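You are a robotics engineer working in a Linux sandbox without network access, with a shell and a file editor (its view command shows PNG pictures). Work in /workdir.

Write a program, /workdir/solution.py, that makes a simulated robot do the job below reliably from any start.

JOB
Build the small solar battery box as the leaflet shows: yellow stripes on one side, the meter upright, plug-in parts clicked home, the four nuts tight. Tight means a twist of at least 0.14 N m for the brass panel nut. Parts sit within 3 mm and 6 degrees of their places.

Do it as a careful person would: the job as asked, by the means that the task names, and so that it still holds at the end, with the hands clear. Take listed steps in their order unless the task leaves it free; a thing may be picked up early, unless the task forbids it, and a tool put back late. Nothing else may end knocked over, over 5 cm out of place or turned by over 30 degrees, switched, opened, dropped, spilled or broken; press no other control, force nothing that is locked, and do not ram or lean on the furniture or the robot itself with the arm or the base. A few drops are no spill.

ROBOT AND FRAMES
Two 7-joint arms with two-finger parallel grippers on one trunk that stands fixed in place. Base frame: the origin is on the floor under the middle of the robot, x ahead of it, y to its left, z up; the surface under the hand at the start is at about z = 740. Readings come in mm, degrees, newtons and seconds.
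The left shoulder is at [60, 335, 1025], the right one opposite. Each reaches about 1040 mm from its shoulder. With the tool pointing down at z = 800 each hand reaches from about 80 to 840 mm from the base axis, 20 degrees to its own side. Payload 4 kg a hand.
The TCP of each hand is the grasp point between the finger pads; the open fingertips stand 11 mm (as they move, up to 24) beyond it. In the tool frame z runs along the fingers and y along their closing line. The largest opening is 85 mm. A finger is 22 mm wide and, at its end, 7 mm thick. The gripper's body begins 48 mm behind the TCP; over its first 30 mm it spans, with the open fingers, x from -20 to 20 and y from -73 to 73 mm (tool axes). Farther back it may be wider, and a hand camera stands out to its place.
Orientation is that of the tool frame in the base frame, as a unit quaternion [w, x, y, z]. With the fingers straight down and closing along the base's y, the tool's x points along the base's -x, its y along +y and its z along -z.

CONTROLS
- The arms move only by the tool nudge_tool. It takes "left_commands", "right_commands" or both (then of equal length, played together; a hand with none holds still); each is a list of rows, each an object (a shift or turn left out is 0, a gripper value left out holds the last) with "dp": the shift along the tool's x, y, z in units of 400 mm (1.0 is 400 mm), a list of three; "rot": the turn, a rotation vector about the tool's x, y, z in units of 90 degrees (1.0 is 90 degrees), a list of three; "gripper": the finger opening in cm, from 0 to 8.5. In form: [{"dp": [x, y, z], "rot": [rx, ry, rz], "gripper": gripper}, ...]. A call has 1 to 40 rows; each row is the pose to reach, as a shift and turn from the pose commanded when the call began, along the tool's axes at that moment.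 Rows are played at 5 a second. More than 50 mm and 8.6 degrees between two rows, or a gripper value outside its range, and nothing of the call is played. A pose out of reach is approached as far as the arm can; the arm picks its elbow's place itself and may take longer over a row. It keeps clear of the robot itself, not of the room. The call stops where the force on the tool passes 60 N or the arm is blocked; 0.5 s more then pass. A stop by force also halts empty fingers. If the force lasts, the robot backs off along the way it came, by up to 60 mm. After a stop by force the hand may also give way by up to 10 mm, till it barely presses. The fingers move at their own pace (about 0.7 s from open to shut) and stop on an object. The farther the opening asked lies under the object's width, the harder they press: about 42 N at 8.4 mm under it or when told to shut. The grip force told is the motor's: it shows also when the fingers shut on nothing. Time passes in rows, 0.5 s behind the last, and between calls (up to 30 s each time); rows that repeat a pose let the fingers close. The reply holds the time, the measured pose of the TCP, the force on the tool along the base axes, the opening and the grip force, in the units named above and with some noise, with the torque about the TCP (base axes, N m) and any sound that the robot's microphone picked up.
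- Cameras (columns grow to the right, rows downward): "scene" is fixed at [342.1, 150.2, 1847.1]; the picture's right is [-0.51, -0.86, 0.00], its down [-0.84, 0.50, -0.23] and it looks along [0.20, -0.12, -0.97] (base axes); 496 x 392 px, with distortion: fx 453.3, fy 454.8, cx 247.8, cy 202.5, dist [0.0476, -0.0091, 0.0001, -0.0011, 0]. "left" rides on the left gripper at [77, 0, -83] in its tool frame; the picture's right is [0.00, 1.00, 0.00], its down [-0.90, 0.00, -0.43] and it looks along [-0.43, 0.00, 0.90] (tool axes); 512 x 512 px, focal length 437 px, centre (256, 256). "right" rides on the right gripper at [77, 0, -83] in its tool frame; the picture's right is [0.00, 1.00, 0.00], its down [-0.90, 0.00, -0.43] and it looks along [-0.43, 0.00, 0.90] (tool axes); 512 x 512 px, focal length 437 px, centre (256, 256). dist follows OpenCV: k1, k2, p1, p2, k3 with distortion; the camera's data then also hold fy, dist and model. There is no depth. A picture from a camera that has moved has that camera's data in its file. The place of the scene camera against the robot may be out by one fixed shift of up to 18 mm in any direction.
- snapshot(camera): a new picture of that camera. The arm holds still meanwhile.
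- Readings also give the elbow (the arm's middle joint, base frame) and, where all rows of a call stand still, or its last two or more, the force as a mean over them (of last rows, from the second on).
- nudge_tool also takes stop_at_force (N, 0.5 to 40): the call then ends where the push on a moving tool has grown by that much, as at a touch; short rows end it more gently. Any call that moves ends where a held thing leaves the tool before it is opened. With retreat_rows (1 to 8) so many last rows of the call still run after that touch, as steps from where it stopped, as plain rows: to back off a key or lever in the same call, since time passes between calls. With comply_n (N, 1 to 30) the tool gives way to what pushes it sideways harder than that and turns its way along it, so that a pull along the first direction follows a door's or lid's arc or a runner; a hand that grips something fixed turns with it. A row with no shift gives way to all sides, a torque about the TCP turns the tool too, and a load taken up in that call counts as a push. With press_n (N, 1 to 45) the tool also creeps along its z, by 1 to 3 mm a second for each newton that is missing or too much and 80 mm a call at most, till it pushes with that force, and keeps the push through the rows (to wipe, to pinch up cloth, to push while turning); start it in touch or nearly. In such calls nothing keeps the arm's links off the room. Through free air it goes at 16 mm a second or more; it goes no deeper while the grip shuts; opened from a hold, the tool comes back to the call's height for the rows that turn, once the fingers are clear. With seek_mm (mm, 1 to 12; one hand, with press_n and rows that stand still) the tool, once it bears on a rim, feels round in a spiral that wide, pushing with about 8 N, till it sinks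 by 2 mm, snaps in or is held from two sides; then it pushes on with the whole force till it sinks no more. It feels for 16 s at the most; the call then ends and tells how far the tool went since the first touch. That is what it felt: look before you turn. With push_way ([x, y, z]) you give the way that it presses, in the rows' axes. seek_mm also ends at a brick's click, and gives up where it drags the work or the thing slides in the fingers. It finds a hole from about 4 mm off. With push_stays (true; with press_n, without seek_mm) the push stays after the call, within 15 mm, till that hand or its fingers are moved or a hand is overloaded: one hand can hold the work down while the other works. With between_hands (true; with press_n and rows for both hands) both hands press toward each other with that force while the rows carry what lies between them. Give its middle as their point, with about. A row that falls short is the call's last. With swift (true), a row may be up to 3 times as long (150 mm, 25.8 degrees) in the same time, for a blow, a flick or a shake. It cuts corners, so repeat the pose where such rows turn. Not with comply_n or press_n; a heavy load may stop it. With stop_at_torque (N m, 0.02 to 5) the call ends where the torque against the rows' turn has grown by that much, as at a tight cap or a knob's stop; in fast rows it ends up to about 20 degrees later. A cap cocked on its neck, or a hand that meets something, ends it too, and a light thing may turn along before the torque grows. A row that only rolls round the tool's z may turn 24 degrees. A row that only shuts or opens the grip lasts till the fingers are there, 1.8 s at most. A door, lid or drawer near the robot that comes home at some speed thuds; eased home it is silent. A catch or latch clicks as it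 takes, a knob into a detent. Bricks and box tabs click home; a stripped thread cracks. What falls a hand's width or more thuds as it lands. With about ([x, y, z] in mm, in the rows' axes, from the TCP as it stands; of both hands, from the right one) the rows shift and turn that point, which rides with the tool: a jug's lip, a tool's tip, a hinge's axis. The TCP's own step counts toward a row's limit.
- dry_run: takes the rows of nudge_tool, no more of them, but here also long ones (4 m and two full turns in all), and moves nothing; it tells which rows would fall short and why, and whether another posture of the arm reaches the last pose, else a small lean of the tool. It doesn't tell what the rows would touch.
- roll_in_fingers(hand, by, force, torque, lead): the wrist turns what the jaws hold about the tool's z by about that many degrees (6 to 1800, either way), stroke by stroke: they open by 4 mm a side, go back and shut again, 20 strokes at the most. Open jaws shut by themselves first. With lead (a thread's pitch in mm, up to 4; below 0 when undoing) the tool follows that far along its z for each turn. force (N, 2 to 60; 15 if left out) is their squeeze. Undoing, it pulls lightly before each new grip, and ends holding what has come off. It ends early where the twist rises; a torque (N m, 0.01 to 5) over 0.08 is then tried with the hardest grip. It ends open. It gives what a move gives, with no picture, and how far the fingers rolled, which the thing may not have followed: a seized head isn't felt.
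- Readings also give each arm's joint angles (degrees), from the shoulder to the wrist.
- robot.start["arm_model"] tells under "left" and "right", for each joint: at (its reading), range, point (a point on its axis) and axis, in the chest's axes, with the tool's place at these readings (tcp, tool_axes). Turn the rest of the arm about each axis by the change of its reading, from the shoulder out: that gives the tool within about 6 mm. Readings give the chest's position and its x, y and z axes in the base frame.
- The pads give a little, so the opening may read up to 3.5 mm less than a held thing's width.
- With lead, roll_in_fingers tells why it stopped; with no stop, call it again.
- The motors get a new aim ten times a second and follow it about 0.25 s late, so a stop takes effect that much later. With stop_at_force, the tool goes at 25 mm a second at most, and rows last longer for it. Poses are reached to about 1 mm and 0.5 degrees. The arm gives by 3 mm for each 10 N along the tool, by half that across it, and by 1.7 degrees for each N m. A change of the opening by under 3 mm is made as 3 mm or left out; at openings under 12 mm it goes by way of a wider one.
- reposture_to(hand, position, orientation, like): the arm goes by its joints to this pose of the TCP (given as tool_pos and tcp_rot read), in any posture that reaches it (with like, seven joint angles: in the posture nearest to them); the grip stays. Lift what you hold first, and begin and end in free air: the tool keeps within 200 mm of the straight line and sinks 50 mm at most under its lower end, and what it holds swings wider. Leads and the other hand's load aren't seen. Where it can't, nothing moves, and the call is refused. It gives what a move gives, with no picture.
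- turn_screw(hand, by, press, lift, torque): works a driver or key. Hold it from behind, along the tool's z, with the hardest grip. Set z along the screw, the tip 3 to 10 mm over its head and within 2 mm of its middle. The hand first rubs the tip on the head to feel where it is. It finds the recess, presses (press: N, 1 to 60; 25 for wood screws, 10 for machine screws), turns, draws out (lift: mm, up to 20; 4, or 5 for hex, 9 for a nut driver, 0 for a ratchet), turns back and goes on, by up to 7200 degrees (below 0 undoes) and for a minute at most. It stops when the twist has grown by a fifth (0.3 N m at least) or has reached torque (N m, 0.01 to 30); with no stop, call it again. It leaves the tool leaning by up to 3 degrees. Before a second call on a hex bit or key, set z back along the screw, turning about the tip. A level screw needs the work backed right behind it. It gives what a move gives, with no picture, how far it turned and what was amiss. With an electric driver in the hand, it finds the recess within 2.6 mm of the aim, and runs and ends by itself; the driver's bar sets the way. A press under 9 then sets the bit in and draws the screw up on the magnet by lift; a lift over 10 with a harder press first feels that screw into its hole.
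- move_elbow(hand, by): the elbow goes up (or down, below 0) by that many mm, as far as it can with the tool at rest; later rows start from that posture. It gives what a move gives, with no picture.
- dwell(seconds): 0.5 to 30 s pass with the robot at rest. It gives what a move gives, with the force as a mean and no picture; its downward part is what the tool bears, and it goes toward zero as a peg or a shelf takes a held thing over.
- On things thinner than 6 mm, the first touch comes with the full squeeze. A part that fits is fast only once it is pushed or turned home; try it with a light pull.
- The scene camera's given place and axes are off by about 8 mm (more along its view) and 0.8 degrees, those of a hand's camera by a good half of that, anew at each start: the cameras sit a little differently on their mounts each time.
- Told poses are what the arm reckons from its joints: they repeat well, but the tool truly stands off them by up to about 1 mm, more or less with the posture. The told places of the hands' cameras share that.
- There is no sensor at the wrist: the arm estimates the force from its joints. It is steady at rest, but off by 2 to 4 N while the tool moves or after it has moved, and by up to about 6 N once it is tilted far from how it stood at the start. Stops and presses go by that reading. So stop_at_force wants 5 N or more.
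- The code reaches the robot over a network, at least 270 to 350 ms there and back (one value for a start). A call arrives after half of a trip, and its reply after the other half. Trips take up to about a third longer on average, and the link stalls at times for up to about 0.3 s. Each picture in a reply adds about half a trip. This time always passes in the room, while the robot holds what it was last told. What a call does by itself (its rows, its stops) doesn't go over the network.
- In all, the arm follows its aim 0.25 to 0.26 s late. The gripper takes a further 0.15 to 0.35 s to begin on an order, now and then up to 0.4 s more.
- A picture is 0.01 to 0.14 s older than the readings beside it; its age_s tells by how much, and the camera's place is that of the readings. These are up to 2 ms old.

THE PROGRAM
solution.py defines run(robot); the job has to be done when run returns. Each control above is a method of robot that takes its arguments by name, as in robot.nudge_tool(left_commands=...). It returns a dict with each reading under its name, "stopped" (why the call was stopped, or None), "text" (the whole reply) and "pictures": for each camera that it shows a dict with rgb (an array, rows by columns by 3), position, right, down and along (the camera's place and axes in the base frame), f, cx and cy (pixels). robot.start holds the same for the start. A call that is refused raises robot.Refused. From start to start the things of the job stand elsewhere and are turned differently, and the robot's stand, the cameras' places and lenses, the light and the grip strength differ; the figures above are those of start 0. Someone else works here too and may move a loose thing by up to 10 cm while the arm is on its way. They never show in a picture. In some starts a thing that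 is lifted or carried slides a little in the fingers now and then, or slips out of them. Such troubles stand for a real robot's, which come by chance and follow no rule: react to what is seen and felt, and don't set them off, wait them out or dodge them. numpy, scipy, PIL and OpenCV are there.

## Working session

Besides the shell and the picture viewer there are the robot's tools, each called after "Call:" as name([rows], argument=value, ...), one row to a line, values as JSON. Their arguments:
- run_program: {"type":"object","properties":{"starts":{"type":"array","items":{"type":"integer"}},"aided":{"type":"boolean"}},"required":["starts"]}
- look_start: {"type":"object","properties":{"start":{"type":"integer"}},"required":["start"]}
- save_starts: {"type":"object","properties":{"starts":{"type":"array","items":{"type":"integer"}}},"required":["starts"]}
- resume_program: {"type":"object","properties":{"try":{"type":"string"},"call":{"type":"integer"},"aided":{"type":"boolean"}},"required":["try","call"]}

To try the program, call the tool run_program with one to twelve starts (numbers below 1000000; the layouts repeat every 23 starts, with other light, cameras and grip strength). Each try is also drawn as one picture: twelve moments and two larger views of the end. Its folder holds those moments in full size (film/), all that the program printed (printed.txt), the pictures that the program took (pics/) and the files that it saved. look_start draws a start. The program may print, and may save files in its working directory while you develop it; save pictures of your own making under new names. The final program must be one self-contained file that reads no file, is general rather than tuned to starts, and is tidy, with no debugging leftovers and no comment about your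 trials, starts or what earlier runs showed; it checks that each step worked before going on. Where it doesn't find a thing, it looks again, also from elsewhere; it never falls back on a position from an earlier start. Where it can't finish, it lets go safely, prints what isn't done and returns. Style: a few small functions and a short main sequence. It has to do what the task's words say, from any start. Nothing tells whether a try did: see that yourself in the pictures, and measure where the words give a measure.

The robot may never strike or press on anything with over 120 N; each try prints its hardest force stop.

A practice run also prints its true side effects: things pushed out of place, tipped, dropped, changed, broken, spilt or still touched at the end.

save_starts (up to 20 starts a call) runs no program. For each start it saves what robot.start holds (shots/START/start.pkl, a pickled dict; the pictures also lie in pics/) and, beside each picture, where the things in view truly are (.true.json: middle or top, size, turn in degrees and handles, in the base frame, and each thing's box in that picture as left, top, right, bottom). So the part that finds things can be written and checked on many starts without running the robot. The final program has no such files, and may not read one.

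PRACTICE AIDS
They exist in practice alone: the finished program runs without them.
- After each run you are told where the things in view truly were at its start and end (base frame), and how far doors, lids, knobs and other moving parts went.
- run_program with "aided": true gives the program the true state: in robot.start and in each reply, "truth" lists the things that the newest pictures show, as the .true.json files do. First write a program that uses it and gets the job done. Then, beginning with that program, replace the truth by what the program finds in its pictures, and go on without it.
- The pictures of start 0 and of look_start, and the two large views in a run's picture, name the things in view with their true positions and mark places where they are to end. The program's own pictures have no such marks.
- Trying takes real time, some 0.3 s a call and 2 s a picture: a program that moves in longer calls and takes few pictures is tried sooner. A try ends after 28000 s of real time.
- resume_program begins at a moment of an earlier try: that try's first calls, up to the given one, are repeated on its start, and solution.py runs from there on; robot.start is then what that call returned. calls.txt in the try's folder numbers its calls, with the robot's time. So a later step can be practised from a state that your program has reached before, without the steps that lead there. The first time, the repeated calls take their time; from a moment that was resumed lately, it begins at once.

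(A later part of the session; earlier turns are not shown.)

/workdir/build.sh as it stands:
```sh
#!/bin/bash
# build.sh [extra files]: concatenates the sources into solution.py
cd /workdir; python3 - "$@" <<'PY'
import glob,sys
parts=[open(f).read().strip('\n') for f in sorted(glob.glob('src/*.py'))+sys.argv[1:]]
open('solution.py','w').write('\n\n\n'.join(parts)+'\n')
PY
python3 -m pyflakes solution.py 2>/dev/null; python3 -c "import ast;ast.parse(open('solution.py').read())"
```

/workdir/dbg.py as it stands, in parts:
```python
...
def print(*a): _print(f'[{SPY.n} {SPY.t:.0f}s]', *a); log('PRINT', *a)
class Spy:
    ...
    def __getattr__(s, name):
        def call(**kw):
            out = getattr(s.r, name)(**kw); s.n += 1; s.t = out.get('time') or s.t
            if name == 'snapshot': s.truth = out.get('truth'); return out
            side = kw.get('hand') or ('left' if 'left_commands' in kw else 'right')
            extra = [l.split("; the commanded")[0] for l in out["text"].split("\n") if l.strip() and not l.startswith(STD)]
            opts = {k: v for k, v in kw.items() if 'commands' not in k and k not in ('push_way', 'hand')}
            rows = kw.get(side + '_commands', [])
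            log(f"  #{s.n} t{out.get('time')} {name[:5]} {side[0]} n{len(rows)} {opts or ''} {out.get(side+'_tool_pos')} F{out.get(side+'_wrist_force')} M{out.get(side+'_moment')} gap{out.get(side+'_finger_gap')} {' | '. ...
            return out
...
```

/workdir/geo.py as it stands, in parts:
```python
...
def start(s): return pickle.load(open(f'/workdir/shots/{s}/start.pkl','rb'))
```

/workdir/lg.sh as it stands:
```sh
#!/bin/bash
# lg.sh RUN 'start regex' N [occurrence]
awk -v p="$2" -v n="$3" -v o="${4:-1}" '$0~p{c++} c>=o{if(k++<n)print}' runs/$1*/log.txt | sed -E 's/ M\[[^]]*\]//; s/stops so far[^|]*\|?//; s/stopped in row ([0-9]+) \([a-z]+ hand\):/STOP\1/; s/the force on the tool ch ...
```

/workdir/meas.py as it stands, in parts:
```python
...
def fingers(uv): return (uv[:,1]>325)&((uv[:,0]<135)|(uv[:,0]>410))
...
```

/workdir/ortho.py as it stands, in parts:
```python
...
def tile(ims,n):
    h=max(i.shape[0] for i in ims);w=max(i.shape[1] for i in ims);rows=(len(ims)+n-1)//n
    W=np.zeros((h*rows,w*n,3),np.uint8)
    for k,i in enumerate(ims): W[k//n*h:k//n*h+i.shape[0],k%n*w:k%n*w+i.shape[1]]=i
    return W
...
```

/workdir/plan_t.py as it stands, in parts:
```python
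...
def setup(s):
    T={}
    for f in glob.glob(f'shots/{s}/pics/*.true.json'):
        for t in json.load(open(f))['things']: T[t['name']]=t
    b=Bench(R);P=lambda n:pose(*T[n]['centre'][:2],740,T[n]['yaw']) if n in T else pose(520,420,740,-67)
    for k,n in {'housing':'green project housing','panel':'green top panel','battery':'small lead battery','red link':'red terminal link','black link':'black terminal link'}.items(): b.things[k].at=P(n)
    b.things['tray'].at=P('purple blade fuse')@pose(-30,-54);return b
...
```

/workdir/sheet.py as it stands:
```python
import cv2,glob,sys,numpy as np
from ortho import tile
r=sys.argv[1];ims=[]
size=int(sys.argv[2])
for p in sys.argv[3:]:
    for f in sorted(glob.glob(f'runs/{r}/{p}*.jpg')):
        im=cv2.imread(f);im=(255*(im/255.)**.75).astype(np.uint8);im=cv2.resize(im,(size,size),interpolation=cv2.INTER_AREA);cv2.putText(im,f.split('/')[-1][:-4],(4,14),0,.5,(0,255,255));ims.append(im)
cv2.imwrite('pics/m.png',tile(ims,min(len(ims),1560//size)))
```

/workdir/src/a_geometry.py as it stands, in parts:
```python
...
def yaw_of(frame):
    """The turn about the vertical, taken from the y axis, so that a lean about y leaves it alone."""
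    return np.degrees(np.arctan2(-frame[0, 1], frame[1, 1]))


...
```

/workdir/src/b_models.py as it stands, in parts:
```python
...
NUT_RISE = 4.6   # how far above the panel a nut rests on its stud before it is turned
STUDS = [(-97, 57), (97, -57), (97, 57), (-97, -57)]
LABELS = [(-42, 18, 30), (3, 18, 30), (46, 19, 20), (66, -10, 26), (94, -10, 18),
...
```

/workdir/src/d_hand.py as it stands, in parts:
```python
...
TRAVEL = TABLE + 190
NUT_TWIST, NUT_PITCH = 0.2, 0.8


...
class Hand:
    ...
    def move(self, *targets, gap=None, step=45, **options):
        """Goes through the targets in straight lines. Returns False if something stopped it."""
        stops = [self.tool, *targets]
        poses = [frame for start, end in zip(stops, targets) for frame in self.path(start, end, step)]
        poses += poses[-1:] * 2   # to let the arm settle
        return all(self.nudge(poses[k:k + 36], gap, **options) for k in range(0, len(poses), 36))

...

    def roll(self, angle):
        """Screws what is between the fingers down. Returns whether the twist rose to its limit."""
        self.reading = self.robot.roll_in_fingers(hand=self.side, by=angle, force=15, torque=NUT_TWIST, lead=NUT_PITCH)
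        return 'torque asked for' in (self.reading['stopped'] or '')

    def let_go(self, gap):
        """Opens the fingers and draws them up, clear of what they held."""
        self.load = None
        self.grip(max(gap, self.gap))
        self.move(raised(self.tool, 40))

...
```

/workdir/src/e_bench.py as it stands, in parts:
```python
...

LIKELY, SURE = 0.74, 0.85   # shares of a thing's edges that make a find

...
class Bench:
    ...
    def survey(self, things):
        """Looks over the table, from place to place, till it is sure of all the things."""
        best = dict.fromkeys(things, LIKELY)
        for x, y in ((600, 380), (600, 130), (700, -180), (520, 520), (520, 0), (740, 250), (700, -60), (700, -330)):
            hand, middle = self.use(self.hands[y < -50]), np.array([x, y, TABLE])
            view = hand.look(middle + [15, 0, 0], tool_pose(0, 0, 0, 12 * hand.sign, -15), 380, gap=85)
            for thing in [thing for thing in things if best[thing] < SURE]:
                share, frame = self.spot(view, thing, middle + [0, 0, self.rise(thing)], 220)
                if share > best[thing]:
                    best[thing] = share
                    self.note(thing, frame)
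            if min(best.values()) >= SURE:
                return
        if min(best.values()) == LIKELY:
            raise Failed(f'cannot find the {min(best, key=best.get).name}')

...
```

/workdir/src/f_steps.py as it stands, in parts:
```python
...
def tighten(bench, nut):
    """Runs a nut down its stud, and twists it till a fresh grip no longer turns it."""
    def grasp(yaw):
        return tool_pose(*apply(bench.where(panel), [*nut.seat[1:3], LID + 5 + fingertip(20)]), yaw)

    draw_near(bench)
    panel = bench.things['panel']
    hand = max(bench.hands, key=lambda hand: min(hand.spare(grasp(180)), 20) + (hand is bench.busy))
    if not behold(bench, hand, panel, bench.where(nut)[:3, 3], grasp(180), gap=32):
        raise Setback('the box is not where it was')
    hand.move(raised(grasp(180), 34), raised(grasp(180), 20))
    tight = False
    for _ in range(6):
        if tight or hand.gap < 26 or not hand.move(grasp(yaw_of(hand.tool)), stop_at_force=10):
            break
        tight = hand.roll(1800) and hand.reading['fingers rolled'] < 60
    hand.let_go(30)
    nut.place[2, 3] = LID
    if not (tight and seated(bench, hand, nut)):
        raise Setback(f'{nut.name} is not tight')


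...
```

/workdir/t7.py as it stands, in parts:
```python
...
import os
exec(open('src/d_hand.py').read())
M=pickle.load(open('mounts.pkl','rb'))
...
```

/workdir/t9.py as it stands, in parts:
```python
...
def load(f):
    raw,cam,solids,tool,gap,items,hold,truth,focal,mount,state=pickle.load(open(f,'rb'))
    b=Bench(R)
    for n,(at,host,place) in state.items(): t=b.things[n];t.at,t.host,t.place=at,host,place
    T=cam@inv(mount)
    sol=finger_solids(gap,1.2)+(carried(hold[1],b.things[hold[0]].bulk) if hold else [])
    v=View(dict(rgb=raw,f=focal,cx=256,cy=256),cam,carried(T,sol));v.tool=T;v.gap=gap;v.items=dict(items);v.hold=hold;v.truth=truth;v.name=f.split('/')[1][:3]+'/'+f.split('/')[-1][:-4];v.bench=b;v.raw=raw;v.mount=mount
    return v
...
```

```bash
cd /workdir && L=runs/021_start11/log.txt; grep -E 'PUT|CONFIRM|PULL|PRINT' $L | sed -E 's/ +/ /g' | cut -c1-100; grep -E 'roll_' $L | sed -E "s/ +/ /g; s/\{[^}]*\}//; s/F\[[^]]*\]//; s/stopped: the twist at the wrist rose to the//" | cut -c1-150; grep EXP $L | sed -E "s/brass panel n/n/g; s/green top pan/p/g" | tr '\n' ';' | sed 's/EXP//g; s/ +/ /g' | cut -c1-3000
```

```text
PUT battery True [-0.03 0.15 -0.25 0.16 -0.02 0.24]
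CONFIRM battery True
PRINT the fingers missed the black link; trying again
PRINT the black link is not where it was; trying again
PUT black link True [-0.54 -0.32 1.71 0.1 -0.12 0.38]
PUT red link True [ 0.17 -0.05 0.37 -0.5 -0.41 -0.07]
PULL [-24. -90. 0. 0. 0. -0.]
PUT relay True [-0.3 0.2 -0.38 0.31 -0.19 -0.13]
PUT controller True [-0.01 1.1 0.21 0.71 0.21 -0.03]
PUT orange fuse True [ 0.04 0.38 -0.45 0.34 -0.03 -0.21]
PUT purple fuse True [ 0.1 0.48 -0.27 2.79 2.61 0.33]
PUT panel True [0.23 0.56 0.29 0.09 0.07 0.15]
CONFIRM panel True
PUT nut 1 True [-0.44 -0.02 -0.35 0.23 -0.02 -0.51]
CONFIRM nut 1 True
PUT nut 2 True [-0.76 -0.27 0.44 0.1 -0.13 -0.38]
CONFIRM nut 2 True
PUT nut 3 True [-0.54 -0.58 0.08 -0.14 -0.12 0.21]
CONFIRM nut 3 True
PUT nut 4 True [-0.1 0.51 0.3 0.49 -0.1 -0.15]
CONFIRM nut 4 True
PUT usb socket True [ 0.47 0.9 1.16 0.68 -0.17 -0.22]
PUT rocker True [-0.05 0.17 -0.26 0.47 0.05 -0.1 ]
PUT meter True [-0.04 0.52 0.14 1.19 0.13 -0.21]
PUT white jack True [-0.01 -0.1 0.48 0.09 -0.24 -0.13]
PUT black jack True [ 0.14 0.88 0.01 0.04 -0.41 0.18]
PUT yellow jack True [ 0.29 0.23 -0.48 0.26 0.32 0.27]
PUT blue lamp True [-0.08 0.31 0.06 0.57 -0.06 -0. ]
PUT green lamp True [-0.05 0.26 0.35 0.31 -0.19 -0.22]
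PRINT The battery box is built.
PRINT real s 2232
 #201 t547.5 roll_ l n0  [644.2, 233.5, 848.2]  M[-0.15, 0.11, 0.01] gap29.1 fingers rolled: 920.0 | strokes: 6
 #203 t621.9 roll_ l n0  [645.2, 233.2, 848.1]  M[0.09, -0.05, 0.0] gap29.1 fingers rolled: 890.0 | strokes: 6
 #205 t671.6 roll_ l n0  [644.8, 233.0, 849.1]  M[0.19, 0.02, -0.03] gap29.1 fingers rolled: 373.0 | strokes: 5 |  torque asked for
 #207 t684.8 roll_ l n0  [644.1, 233.6, 849.8]  M[-0.12, -0.04, 0.02] gap29.1 fingers rolled: 2.0 | strokes: 2 |  torque asked for
 #231 t790.3 roll_ r n0  [570.5, 20.7, 848.3]  M[0.08, -0.36, -0.14] gap29.1 fingers rolled: 860.0 | strokes: 6
 #233 t864.6 roll_ r n0  [570.2, 20.6, 848.6]  M[0.19, -0.35, -0.02] gap29.1 fingers rolled: 900.0 | strokes: 6
 #235 t916.8 roll_ r n0  [569.8, 21.0, 849.1]  M[0.11, -0.14, -0.12] gap29.1 fingers rolled: 399.0 | strokes: 5 |  torque asked for
 #237 t930.7 roll_ r n0  [570.6, 21.0, 850.4]  M[0.21, -0.32, -0.1] gap29.7 fingers rolled: 2.0 | strokes: 2 |  torque asked for
 #289 t1078.1 roll_ l n0  [682.7, 42.9, 847.8]  M[0.26, -0.22, -0.01] gap29.1 fingers rolled: 910.0 | strokes: 6
 #291 t1151.5 roll_ l n0  [682.8, 42.7, 847.6]  M[-0.19, -0.07, -0.12] gap29.1 fingers rolled: 900.0 | strokes: 6
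 #293 t1201.4 roll_ l n0  [682.7, 42.8, 849.0]  M[-0.16, -0.14, 0.04] gap29.1 fingers rolled: 373.0 | strokes: 5 |  torque asked for
 #295 t1214.5 roll_ l n0  [683.2, 42.5, 849.9]  M[-0.04, -0.06, -0.02] gap29.1 fingers rolled: 1.0 | strokes: 2 |  torque asked for
 #386 t1406.8 roll_ l n0  [534.1, 210.7, 847.9]  M[-0.18, -0.1, 0.02] gap29.1 fingers rolled: 940.0 | strokes: 6
 #388 t1480.4 roll_ l n0  [533.4, 210.8, 849.6]  M[0.07, 0.1, -0.03] gap29.1 fingers rolled: 900.0 | strokes: 6
 #390 t1521.7 roll_ l n0  [533.0, 210.5, 849.0]  M[-0.1, -0.06, -0.02] gap29.1 fingers rolled: 322.0 | strokes: 4 |  torque asked for
 #392 t1535.3 roll_ l n0  [533.8, 211.3, 850.1]  M[-0.07, 0.11, 0.01] gap29.7 fingers rolled: 2.0 | strokes: 2 |  torque asked for
 nut 2 right [('p', -79.0), ('n', -104.0), ('p', -79.0), ('n', -104.0)]; 0 -140.1 0.06  ; 1 -140.6 0.13  ; 2 -141.0 0.12  ; 3 -141.5 0.16 [('p', -79.0), ('n', -104.0), ('p', -79.0), ('n', -104.0)] ; 4 -142.1 0.06  ; 5 -142.5 0.09  ; 6 -143.0 0.07  ; 7 -143.5 0.03 [('p', -79.0), ('n', -104.0), ('p', -79.0), ('n', -104.0)] ; 8 -145.8 -0.01  ; 9 -147.6 0.11  ; 10 -149.5 0.21  ; 11 -151.5 0.23 [('p', -79.0), ('n', -105.0), ('p', -79.0), ('n', -105.0)] ; 12 -153.4 0.33  ; 13 -155.3 0.31  ; nut 3 left [('p', -79.0), ('n', -108.0), ('p', -79.0), ('n', -108.0)]; 0 -140.1 0.09  ; 1 -140.4 0.07  ; 2 -141.4 0.05  ; 3 -141.8 0.09 [('p', -79.0), ('n', -109.0), ('p', -79.0), ('n', -109.0)] ; 4 -142.2 0.09  ; 5 -142.5 0.05  ; 6 -143.2 0.1  ; 7 -143.6 0.09 [('p', -79.0), ('n', -109.0), ('p', -79.0), ('n', -109.0)] ; 8 -145.8 0.04  ; 9 -148.0 0.0  ; 10 -149.9 -0.01  ; 11 -151.8 0.03 [('p', -79.0), ('n', -109.0), ('p', -79.0), ('n', -109.0)] ; 12 -153.8 0.1  ; 13 -155.6 0.13  ; 14 -157.4 0.16  ; 15 -159.5 0.2 [('p', -79.0), ('n', -111.0), ('p', -79.0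), ('n', -111.0)] ; 16 -161.4 0.16  ; 17 -163.4 0.19  ; 18 -165.5 0.07  ; 19 -167.6 0.11 [('p', -79.0), ('n', -116.0), ('p', -79.0), ('n', -116.0)] ; 20 -169.4 0.1  ; 21 -171.4 0.12  ; 22 -173.5 0.09  ; 23 -175.5 0.09 [('p', -79.0), ('n', -117.0), ('p', -79.0), ('n', -117.0)] ; 24 -177.5 0.06  ; 25 -179.7 -0.01  ; 26 178.3 0.02  ; 27 176.3 0.07 [('p', -79.0), ('n', -118.0), ('p', -79.0), ('n', -118.0)] ; 28 174.0 0.06  ; 29 172.4 -0.02  ; 30 170.2 -0.04  ; 31 168.4 0.02 [('p', -79.0), ('n', -118.0), ('p', -79.0), ('n', -118.0)] ; 32 166.6 0.0  ; 33 164.5 0.02  ; 34 162.8 0.06  ; 35 160.7 0.04 [('p', -79.0), ('n', -119.0), ('p', -79.0), ('n', -119.0)] ; 36 158.6 0.07  ; 37 156.5 0.08  ; 38 154.3 0.14  ; 39 152.5 0.25 [('p', -79.0), ('n', -120.0), ('p', -79.0), ('n', -120.0)] ;
```

```bash
cd /workdir && ./lg.sh 021 'TAKE purple' 32 | grep -v 'fit purple.*share 0.00'; ./lg.sh 021 'TAKE black link' 16; cat > solution.py <<'E'
import numpy as np
def run(robot):
    def nut():
        out = robot.snapshot(camera='left'); t = out.get('truth') or []
        out = robot.snapshot(camera='scene'); t = list(t) + list(out.get('truth') or [])
        return [(x['name'][:9], x['yaw']) for x in t if ('nut' in x['name'] and x['centre'][2] > 800) or 'top panel' in x['name']]
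    print('start', robot.start['left_tool_pos'], robot.start['left_finger_gap'], nut())
    z0 = 849.0; r = robot.start
    for tq in (0.1, 0.15, 0.2, 0.25, 0.25, 0.3, 0.3, 0.35, 0.4, 0.5, 0.7):
        dz = r['left_tool_pos'][2] - z0
        r = robot.nudge_tool(left_commands=[{'dp': [0, 0, dz / 400]}] * 3)
        r = robot.roll_in_fingers(hand='left', by=120, force=15, torque=tq, lead=0.8)
        extra = [l for l in r['text'].split('\n') if 'heard' in l]
        print(tq, r['time'], r['fingers rolled'], r['strokes'], r['stopped'], extra, nut()[:2])
E
```

```text
TAKE purple fuse right yaw -168 -> -169 lean 0 w 6
 #148 t373.5 r n14 [702.9, -167.5, 854.5] F[-2.4, 0.0, 1.0] gap17.9 
VIEW 026_purple_fuse right call 149 [ 702.9 -167.5 854.5 -167.83 179.89]
 fit tray [-0.16 -0.12 -0.04 0. 0. -0.06] share 0.95 at [ 633.68 -151.71 739.96 -77.85 0. ]
 fit purple fuse [0.25 0.03 0. 0. 0. 0.16] share 0.97 at [ 692.87 -169.92 757.96 -77.69 0. ]
 #150 t375.9 r n4 [693.7, -170.1, 806.4] F[-1.7, -1.0, 0.7] gap17.9 
 #151 t377.9 r n3 {'saf': 10} [692.3, -170.4, 788.7] F[-2.1, -0.4, 0.8] gap17.9 
 #152 t380.0 r n2 [692.4, -170.3, 789.0] F[-2.1, -0.4, 0.8] gap5.9 
 #153 t381.9 r n5 [692.8, -170.4, 804.7] F[-1.3, -0.4, -0.6] gap5.9 
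 #154 t385.4 r n12 [615.0, 86.9, 904.7] F[-0.3, -0.7, -0.7] gap5.9 
VIEW 027_purple_fuse right call 155 [ 615. 86.9 904.7 -168.29 179.66]
 truth held purple blade fuse [-0.7 0.73 3.42] 0.3 1
 fit housing [-0.06 0.32 0.12 0. 0. -0.07] share 0.83 at [607.18 126.8 740.12 -78.84 0. ]
 #156 t387.7 r n3 [608.4, 86.0, 894.8] F[-0.7, -0.7, -0.3] gap5.9 
 #157 t392.2 r n4 {'saf': 12} [608.5, 86.4, 813.8] F[-0.4, 0.3, -1.2] gap5.9 
 #158 t394.2 r n6 {'saf': 7} [609.4, 86.2, 807.5] F[-1.0, -0.2, 1.3] gap5.9 STOP5 
 #159 t396.3 r n6 {'press_n': 25} [609.6, 86.4, 806.7] F[-10.0, -7.4, 25.1] gap5.9 
 #160 t399.9 r n3 {'press_n': 25, 'seek_mm': 4} [607.8, 84.6, 800.8] F[-0.3, 1.2, 0.4] gap5.9 the right tool went since the first touch: [-1.9, -2.0, -5.7] | heard: snap 
PUT purple fuse True [ 0.1 0.48 -0.27 2.79 2.61 0.33]
 #161 t401.7 r n2 [608.4, 84.9, 800.1] F[-1.1, 0.4, 0.3] gap10.9 
 #162 t403.2 r n3 [608.5, 84.6, 840.7] F[-2.0, -0.1, -0.4] gap10.9 
 #163 t407.7 r n18 [399.2, -449.9, 999.3] F[-0.8, -0.8, -1.6] gap10.9 
 #164 t411.5 l n14 [613.7, 94.6, 889.1] F[-1.2, 0.1, -0.5] gap19.9 
VIEW 028_purple_fuse left call 165 [613.7 94.6 889.1 101.2 179.89]
 fit housing [0.23 0.1 0.41 0. 0. 0.14] share 0.78 at [607.32 126.59 740.41 -78.7 0. ]
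 fit housing [ 0.01 0. 0.04 0. 0. -0. ] share 0.78 at [607.32 126.59 740.45 -78.7 0. ]
 fit housing [0.23 0.1 0.41 0. 0. 0.01] share 0.78 at [607.32 126.59 740.41 -78.7 0. ]
 fit housing [-0.34 0.84 0.21 0. 0. -0.29] share 0.18 at [619.99 127.18 740.21 -86.98 0. ]
TAKE black link left yaw 107 -> 192 lean 0 w 14
 #41 t133.4 l n11 [544.2, 242.9, 850.5] F[1.6, 0.4, -0.3] gap26.3 
VIEW 008_black_link left call 42 [544.2 242.9 850.5 106.58 179.74]
 fit black link [-0.17 -0.47 0.13 0. 0. 0.01] share 0.89 at [ 541.3 254.06 740.13 -163.47 0. ]
 #43 t135.9 l n5 [541.3, 254.2, 785.1] F[0.5, 0.2, -0.2] gap26.3 
 #44 t137.9 l n3 {'saf': 10} [541.3, 254.0, 768.1] F[0.1, 0.4, -1.1] gap26.3 
 #45 t139.6 l n2 [541.3, 254.0, 768.2] F[0.3, 0.4, -0.9] gap0.0 
 #46 t141.5 l n2 [541.3, 254.0, 768.2] F[0.2, 0.4, -0.9] gap26.0 
 #47 t143.1 l n3 [541.5, 254.1, 808.7] F[-0.8, 0.1, 0.0] gap26.0 
PRINT the fingers missed the black link; trying again
TAKE black link left yaw 107 -> 192 lean 0 w 14
 #48 t144.7 l n3 [544.1, 243.2, 850.1] F[0.7, -0.9, 0.1] gap26.0 
VIEW 009_black_link left call 49 [544.1 243.2 850.1 106.58 179.89]
 fit black link [0. 0. 0. 0. 0. 0.] share 0.00 at [ 541.3 254.06 740. -163.47 0. ]
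 fit black link [ 0. -0. 0. 0. 0. 0.] share 0.00 at [ 541.3 254.06 740. -163.47 0. ]
 fit black link [-0.14 0. 0. 0. 0. -0.47] share 0.41 at [ 597.51 304.67 740. -167.96 0. ]
```

Call:
resume_program(try="021_start11", call=205, aided=true)

```text
start 11: the program ran to its end; ended at 903 s after 46 calls; force stops 0; side effects: none; picture: runs/022_start11/film.png
truly, at the start (base frame, mm): green project housing middle [698.0, 121.0, 785.0], turned -78.0 degrees; small lead battery middle [495.0, 471.0, 769.0], turned 48.0 degrees; green top panel middle [665.0, 387.0, 757.0], turned -78.0 degrees; red terminal link middle [492.0, 324.0, 747.0], turned -117.0 degrees; black terminal link middle [541.0, 254.0, 747.0], turned -164.0 degrees; plug-in charge controller middle [726.0, -60.0, 768.0], turned -78.0 degrees; cut-off relay middle [826.0, -223.0, 766.0], turned -78.0 degrees; purple blade fuse middle [693.0, -170.0, 764.0], turned -78.0 degrees; orange blade fuse middle [667.0, -52.0, 764.0], turned -78.0 degrees; brass panel nut middle [615.0, -64.0, 765.0], turned -78.0 degrees; brass panel nut middle [627.0, -122.0, 765.0], turned -78.0 degrees; brass panel nut middle [640.0, -181.0, 765.0], turned -78.0 degrees; brass panel nut middle [652.0, -240.0, 765.0], turned -78.0 degrees; round volt meter middle [785.0, -32.0, 757.0], turned -78.0 degrees; teal usb insert middle [800.0, -101.0, 757.0], turned -78.0 degrees; red rocker insert middle [814.0, -166.0, 759.0], turned -78.0 degrees
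truly, at the end (base frame, mm): green project housing middle [608.0, 127.0, 785.0], turned -79.0 degrees; green top panel middle [608.0, 127.0, 833.0], turned -79.0 degrees; plug-in charge controller middle [654.0, 75.0, 780.0], turned -79.0 degrees; brass panel nut middle [645.0, 233.0, 827.0], turned -127.0 degrees; brass panel nut middle [627.0, -122.0, 765.0], turned -78.0 degrees; brass panel nut middle [640.0, -181.0, 765.0], turned -78.0 degrees; brass panel nut middle [652.0, -240.0, 765.0], turned -78.0 degrees; round volt meter middle [785.0, -32.0, 757.0], turned -78.0 degrees; teal usb insert middle [800.0, -101.0, 757.0], turned -78.0 degrees; red rocker insert middle [814.0, -166.0, 759.0], turned -78.0 degrees; yellow jack insert middle [758.0, -190.0, 758.0], turned -78.0 degrees; black jack insert middle [770.0, -243.0, 758.0], turned -78.0 degrees; white jack insert middle [747.0, -138.0, 758.0], turned -78.0 degrees; green pilot lens middle [705.0, -228.0, 759.0], turned -78.0 degrees; blue pilot lens middle [680.0, -111.0, 759.0], turned -78.0 degrees; solar box leaflet middle [991.0, 181.0, 873.0], turned -78.0 degrees
start [644.9, 233.0, 848.8] 29.1 [('green top', -79.0), ('brass pan', -104.0), ('green top', -79.0), ('brass pan', -104.0)]
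0.1 685.7 0.0 2 the twist at the wrist rose to the torque asked for [] [('green top', -79.0), ('brass pan', -105.0)]
0.15 700.1 0.0 2 the twist at the wrist rose to the torque asked for [] [('green top', -79.0), ('brass pan', -106.0)]
0.2 715.0 2.0 2 the twist at the wrist rose to the torque asked for [] [('green top', -79.0), ('brass pan', -108.0)]
0.25 730.1 1.0 2 the twist at the wrist rose to the torque asked for [] [('green top', -79.0), ('brass pan', -112.0)]
0.25 744.9 2.0 2 the twist at the wrist rose to the torque asked for [] [('green top', -79.0), ('brass pan', -115.0)]
0.3 760.5 1.0 2 the twist at the wrist rose to the torque asked for [] [('green top', -79.0), ('brass pan', -118.0)]
0.3 780.7 120.0 3 None [] [('green top', -79.0), ('brass pan', -120.0)]
0.35 810.7 120.0 4 None [] [('green top', -79.0), ('brass pan', -122.0)]
0.4 845.5 120.0 3 None [] [('green top', -79.0), ('brass pan', -124.0)]
0.5 876.6 120.0 4 None [] [('green top', -79.0), ('brass pan', -126.0)]
0.7 901.8 120.0 2 None [] [('green top', -79.0), ('brass pan', -127.0)]
```

```bash
cd /workdir
python3 - <<'E'
s=open('src/d_hand.py').read()
a=s.index("    def roll(self");b=s.index("    def let_go")
s=s[:a]+'''    def roll(self, angle, twist):
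        """Screws down what is between the fingers. Returns whether the twist (N m) was reached."""
        self.reading = self.robot.roll_in_fingers(hand=self.side, by=angle, force=15, torque=twist, lead=NUT_PITCH)
        return 'torque asked for' in (self.reading['stopped'] or '')

'''+s[b:]
s=s.replace("NUT_TWIST, NUT_PITCH = 0.2, 0.8\n","")
open('src/d_hand.py','w').write(s)
s=open('src/b_models.py').read()
s=s.replace("STUDS = [","NUT_PITCH = 0.8\nSTUDS = [",1)
open('src/b_models.py','w').write(s)
s=open('src/f_steps.py').read()
a=s.index("    tight = False\n");b=s.index("    hand.let_go(30)\n")
s=s[:a]+'''    tight = False
    for twist in (0.2, 0.2, 0.2, 0.2, 0.16, 0.16):
        if hand.gap < 26 or not hand.move(grasp(yaw_of(hand.tool)), stop_at_force=10):
            break
        tight = hand.roll(1800, twist) and hand.reading['fingers rolled'] < 60
        if tight:
            hand.roll(90, 0.3)   # a last pull, about as hard as the fingers can hold
            break
'''+s[b:]
open('src/f_steps.py','w').write(s)
s=open('src/e_bench.py').read()
s=s.replace("        for x, y in ((600, 380), (600, 130), (700, -180), (520, 520), (520, 0), (740, 250), (700, -60), (700, -330)):\n","        for away, (x, y) in product((380, 310), LOOKOUTS):\n").replace("-15), 380, gap=85)","-15), away, gap=85)")
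s=s.replace("LIKELY, SURE =","LOOKOUTS = [(600, 380), (600, 130), (700, -180), (520, 520), (520, 0), (740, 250), (700, -60), (700, -330)]\nLIKELY, SURE =")
open('src/e_bench.py','w').write(s)
s=open('dbg.py').read()
s=s.replace("gap{out.get(side+'_finger_gap')} ","gap{out.get(side+'_finger_gap')}/{out.get(side+'_finger_force')} ")
open('dbg.py','w').write(s)
E
./build.sh dbg.py; ls shots | tr '\n' ' '; cat > t14.py <<'E'
import pickle,json,glob,cv2,numpy as np
from ortho import tile
ims=[];seen=set()
for d in sorted(glob.glob('shots/*'),key=lambda d:int(d.split('/')[1])):
    n=int(d.split('/')[1])
    if n%23 in seen: continue
    seen.add(n%23)
    f=glob.glob(d+'/pics/*scene.png')[0];im=cv2.imread(f)
    t=json.load(open(f.replace('.png','.true.json')));t=t['things'] if isinstance(t,dict) else t
    b=[x for x in t if 'leaflet' in x['name']]
    if not b: 
        h=[x for x in t if 'housing' in x['name']]
        if not h: continue
        l,tp,r,bt=h[0]['box'];c=im[max(0,int(tp)-150):max(int(tp),10),max(0,int(l)-40):int(r)+110]
    else:
        l,tp,r,bt=map(int,b[0]['box']);c=im[max(0,tp):bt,max(0,l):r]
    c=cv2.resize(c,(300,220),interpolation=cv2.INTER_CUBIC);cv2.putText(c,str(n),(4,214),0,.6,(0,0,255),2);ims.append(c)
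cv2.imwrite('pics/m.png',tile(ims,5));print(len(ims))
E
python3 t14.py
```

```text
0 1 10 11 12 13 14 15 16 17 18 19 2 20 21 22 3 4 5 6 7 8 9 23
```

View /workdir/pics/m.png

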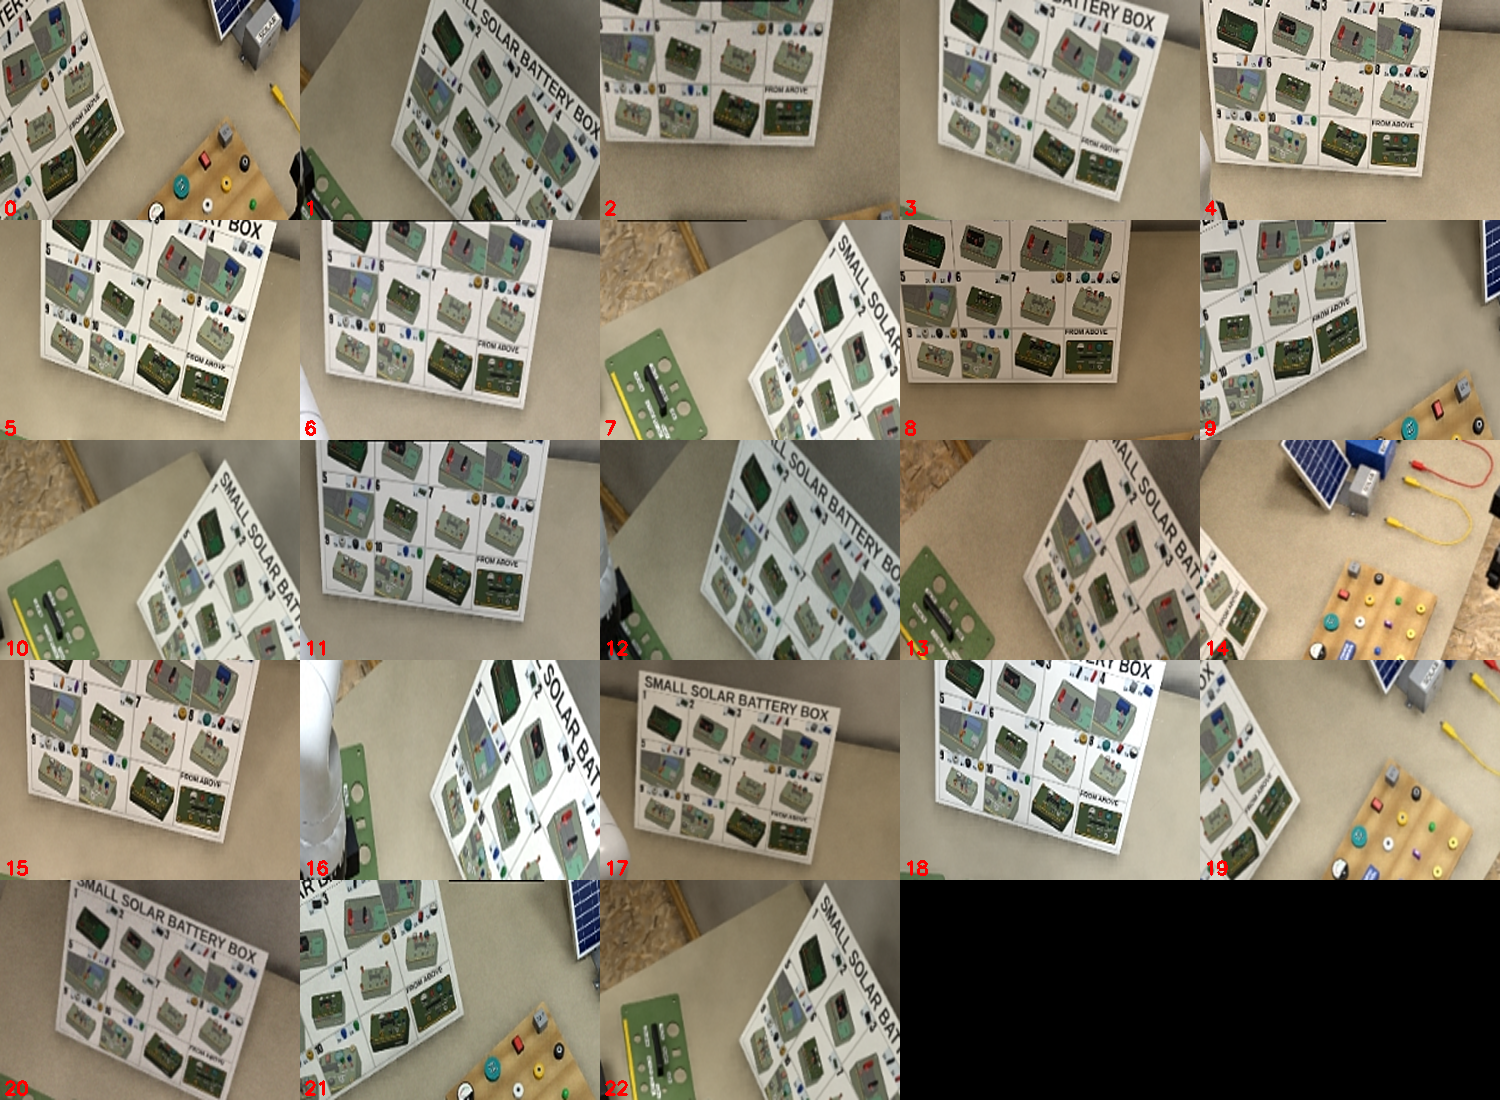

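Call:
run_program(starts=[108,106])

```text
start 108: the program ran to its end; ended at 190 s after 89 calls; force stops 0; side effects: none; picture: runs/023_start108/film.png
truly, at the start (base frame, mm): green project housing middle [663.0, 157.0, 785.0], turned -78.0 degrees; small lead battery middle [477.0, 447.0, 769.0], turned -81.0 degrees; green top panel middle [616.0, 429.0, 757.0], turned -99.0 degrees; red terminal link middle [474.0, 284.0, 747.0], turned 135.0 degrees; black terminal link middle [515.0, 254.0, 747.0], turned -96.0 degrees; plug-in charge controller middle [714.0, -25.0, 768.0], turned -85.0 degrees; cut-off relay middle [793.0, -198.0, 766.0], turned -85.0 degrees; purple blade fuse middle [667.0, -129.0, 764.0], turned -85.0 degrees; orange blade fuse middle [657.0, -10.0, 764.0], turned -85.0 degrees; brass panel nut middle [603.0, -14.0, 765.0], turned -85.0 degrees; brass panel nut middle [608.0, -74.0, 765.0], turned -85.0 degrees; brass panel nut middle [613.0, -134.0, 765.0], turned -85.0 degrees; brass panel nut middle [619.0, -193.0, 765.0], turned -85.0 degrees; round volt meter middle [776.0, -4.0, 757.0], turned -85.0 degrees; teal usb insert middle [782.0, -74.0, 757.0], turned -85.0 degrees; red rocker insert middle [788.0, -141.0, 759.0], turned -85.0 degrees
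truly, at the end (base frame, mm): green project housing middle [663.0, 157.0, 785.0], turned -78.0 degrees; small lead battery middle [671.0, 199.0, 774.0], turned -78.0 degrees; green top panel middle [616.0, 429.0, 757.0], turned -99.0 degrees; red terminal link middle [474.0, 284.0, 747.0], turned 135.0 degrees; black terminal link middle [515.0, 254.0, 747.0], turned -97.0 degrees; plug-in charge controller middle [714.0, -25.0, 768.0], turned -85.0 degrees; cut-off relay middle [793.0, -198.0, 766.0], turned -85.0 degrees; purple blade fuse middle [667.0, -129.0, 764.0], turned -85.0 degrees; orange blade fuse middle [657.0, -10.0, 764.0], turned -85.0 degrees; brass panel nut middle [603.0, -14.0, 765.0], turned -85.0 degrees; brass panel nut middle [608.0, -74.0, 765.0], turned -85.0 degrees; brass panel nut middle [613.0, -134.0, 765.0], turned -85.0 degrees; brass panel nut middle [619.0, -193.0, 765.0], turned -85.0 degrees; round volt meter middle [776.0, -4.0, 757.0], turned -85.0 degrees; teal usb insert middle [782.0, -74.0, 757.0], turned -85.0 degrees; red rocker insert middle [788.0, -141.0, 759.0], turned -85.0 degrees
[48 130s] the fingers missed the black link; trying again
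[56 142s] the fingers missed the black link; trying again
[64 153s] the fingers missed the black link; trying again
[72 164s] the fingers missed the black link; trying again
[80 175s] the fingers missed the black link; trying again
[88 187s] the fingers missed the black link; trying again
[88 187s] Stopped: too many setbacks. Not done: black link, red link, relay, controller, orange fuse, purple fuse, panel, nut 1, nut 2, nut 3, nut 4, usb socket, rocker, meter, white jack, black jack, yellow jack, blue lamp, green lamp.
[89 190s] real s 190

start 106: the program ran to its end; ended at 1585 s after 403 calls; force stops 0; side effects: none; picture: runs/023_start106/film.png
truly, at the start (base frame, mm): green project housing middle [663.0, 86.0, 785.0], turned -78.0 degrees; small lead battery middle [477.0, 381.0, 769.0], turned -80.0 degrees; green top panel middle [621.0, 343.0, 757.0], turned -77.0 degrees; red terminal link middle [517.0, 204.0, 747.0], turned 125.0 degrees; black terminal link middle [489.0, 256.0, 747.0], turned -166.0 degrees; plug-in charge controller middle [689.0, -88.0, 768.0], turned -79.0 degrees; cut-off relay middle [785.0, -253.0, 766.0], turned -79.0 degrees; purple blade fuse middle [653.0, -197.0, 764.0], turned -79.0 degrees; orange blade fuse middle [630.0, -79.0, 764.0], turned -79.0 degrees; brass panel nut middle [577.0, -90.0, 765.0], turned -79.0 degrees; brass panel nut middle [588.0, -149.0, 765.0], turned -79.0 degrees; brass panel nut middle [600.0, -208.0, 765.0], turned -79.0 degrees; brass panel nut middle [611.0, -266.0, 765.0], turned -79.0 degrees; round volt meter middle [748.0, -61.0, 757.0], turned -79.0 degrees; teal usb insert middle [761.0, -130.0, 757.0], turned -79.0 degrees; red rocker insert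 middle [774.0, -196.0, 759.0], turned -79.0 degrees
truly, at the end (base frame, mm): green project housing middle [575.0, 80.0, 785.0], turned -78.0 degrees; green top panel middle [575.0, 79.0, 833.0], turned -78.0 degrees; brass panel nut middle [611.0, 186.0, 827.0], turned -9.0 degrees; brass panel nut middle [500.0, 163.0, 827.0], turned -113.0 degrees; brass panel nut middle [651.0, -4.0, 827.0], turned -114.0 degrees; brass panel nut middle [539.0, -27.0, 827.0], turned -109.0 degrees; round volt meter middle [609.0, 129.0, 820.0], turned -78.0 degrees; teal usb insert middle [628.0, 43.0, 820.0], turned -78.0 degrees; red rocker insert middle [619.0, 85.0, 821.0], turned -78.0 degrees; yellow jack insert middle [528.0, 110.0, 820.0], turned -78.0 degrees; black jack insert middle [539.0, 55.0, 820.0], turned 12.0 degrees; white jack insert middle [547.0, 18.0, 820.0], turned -78.0 degrees; green pilot lens middle [593.0, 15.0, 821.0], turned 13.0 degrees; blue pilot lens middle [599.0, -11.0, 821.0], turned -78.0 degrees; yellow patch lead middle [689.0, -491.0, 743.0]
[402 1581s] The battery box is built.
[403 1585s] real s 2136
```

```bash
cd /workdir; ./lg.sh 023_start108 'TAKE black link' 22; python3 sheet.py 023_start108 640 '00[89]' '010'; L=runs/023_start106/log.txt; grep -E 'PUT|seek|PRINT' $L | sed -E 's/ +/ /g' | cut -c1-90 | tr '\n' ';';  grep -E 'roll_' $L | sed -E "s/.*torque': ([0-9.]+).*rolled: ([0-9.]+).*strokes: ([0-9]+)(.{0,12}).*/\1 \2 \3\4/" | tr '\n' ';'; grep -oE 'gap[0-9.]+/[0-9.]+' $L | cut -d/ -f2 | sort -n | tail -1
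```

```text
TAKE black link left yaw 174 -> 192 lean 0 w 14
 #41 t120.9 l n16 [525.8, 254.2, 849.7] F[-0.2, -1.8, 0.1] gap26.3/0.0 
VIEW 008_black_link left call 42 [525.8 254.2 849.7 174.16 179.84]
 fit black link [ 0.33 0.12 0.02 0. 0. -0.04] share 1.00 at [514.62 254.84 740.02 -95.72 0. ]
 #43 t123.2 l n5 [513.8, 254.7, 786.0] F[-0.1, -2.9, -0.5] gap26.3/0.1 
 #44 t125.2 l n3 {'saf': 10} [515.2, 255.1, 767.6] F[0.5, -1.7, -0.6] gap26.3/0.1 
 #45 t126.8 l n2 [515.3, 255.1, 767.9] F[0.2, -1.9, -1.4] gap14.0/43.9 
VIEW 009_black_link left call 46 [515.3 255.1 767.9 174.73 179.59]
 fit black link [ 0.07 -0.52 -0. -0. -0. -0.34] share 0.42 at [514.24 255.3 740.02 -95.61 0.41]
 #47 t129.0 l n2 [515.2, 255.4, 766.8] F[-0.2, -0.9, -1.0] gap26.0/0.1 
 #48 t130.5 l n3 [514.9, 254.7, 807.2] F[-0.6, -2.1, -1.8] gap26.0/0.1 
PRINT the fingers missed the black link; trying again
TAKE black link left yaw 174 -> 192 lean 0 w 14
 #49 t131.9 l n3 [526.3, 254.3, 850.4] F[-0.3, -0.8, -0.3] gap26.0/0.0 
VIEW 010_black_link left call 50 [526.3 254.3 850.4 174.16 179.84]
 fit black link [-0.44 -0.21 0.02 0. 0. -0.03] share 1.00 at [514.45 255.29 740.02 -95.75 0. ]
 #51 t134.3 l n5 [513.5, 255.4, 785.4] F[1.7, -1.2, -0.9] gap26.0/0.0 
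 #52 t136.3 l n3 {'saf': 10} [514.8, 255.6, 767.9] F[-0.1, -0.6, -0.8] gap26.0/0.1 
 #53 t138.1 l n2 [514.9, 255.6, 768.0] F[-0.1, -0.8, -1.0] gap14.0/43.5 
VIEW 011_black_link left call 54 [514.9 255.6 768. 174.15 179.53]
 fit black link [ 0.15 -0.3 0. -0. -0. 0.17] share 0.48 at [514.39 255.46 740.02 -95.68 0.47]
 #55 t140.3 l n2 [514.9, 255.6, 768.0] F[0.0, -0.8, -1.0] gap26.0/0.1 
PUT battery True [-0.02 0.16 0.09 -0.07 0.09 -0.02];PUT black link True [-0.01 -0.12 0.24 -0.01 -0.11 0.09];PUT red link True [-0.44 1.19 0.18 -0.1 0.13 -0.13];PUT relay True [-1.22 0.26 -0.3 0.09 0.07 -0.02];PUT controller True [ 0.27 0.76 0.48 0.16 -0.02 -0.38];PUT orange fuse True [ 0.39 0.88 -1.12 0.2 -0.25 0.27]; #147 t335.9 nudge r n3 {'press_n': 25, 'seek_mm': 4} [574.5, 37.6, 801.5] F[-0.9, 0.8, -0;PUT purple fuse True [ 0.46 0.14 -0.1 2.4 2.06 0.39];PUT panel True [ 0.3 0.02 -0. 0.02 0.16 0.14];PUT nut 1 True [ 0.41 -0.25 -0.28 0. -0. 0.01];PUT nut 2 True [-0.15 0.08 0.11 0. -0. -0.08];PUT nut 3 True [ 0.08 -0.38 -0.28 -0.15 -0.33 0.09];PUT nut 4 True [-0.36 0.1 -0.17 0.35 0.08 0.02];PUT usb socket True [-0.23 1.29 0.85 0.47 0.09 0.19];PUT rocker True [ 0.01 0.65 0.26 0.37 0.22 -0.04];PUT meter True [ 0.23 0.15 -0.11 0.37 0.25 0.13];PUT white jack True [-0.08 0.06 0.36 0.34 -0.04 0.05];PUT black jack True [ 0.41 -0.27 0.46 0.54 -0.3 -0.07];PUT yellow jack True [-0.03 0.37 0.17 0.57 -0.06 0.02];PUT blue lamp True [-0.1 0.62 -0.88 0.46 -0.05 -0.24];PUT green lamp True [ 0.36 0.14 -0.17 0.29 -0.36 0.21];PRINT The battery box is built.;PRINT real s 2136;0.2 920.0 6;0.2 900.0 6;0.2 321.0 4 | stopped: ;0.2 1.0 2 | stopped: ;0.3 2.0 2 | stopped: ;0.2 880.0 6;0.2 900.0 6;0.2 399.0 5 | stopped: ;0.2 2.0 2 | stopped: ;0.3 1.0 2 | stopped: ;0.2 860.0 6;0.2 900.0 6;0.2 425.0 5 | stopped: ;0.2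 2.0 2 | stopped: ;0.3 2.0 2 | stopped: ;0.2 840.0 6;0.2 900.0 6;0.2 425.0 5 | stopped: ;0.2 2.0 2 | stopped: ;0.3 2.0 2 | stopped: ;39.4
```

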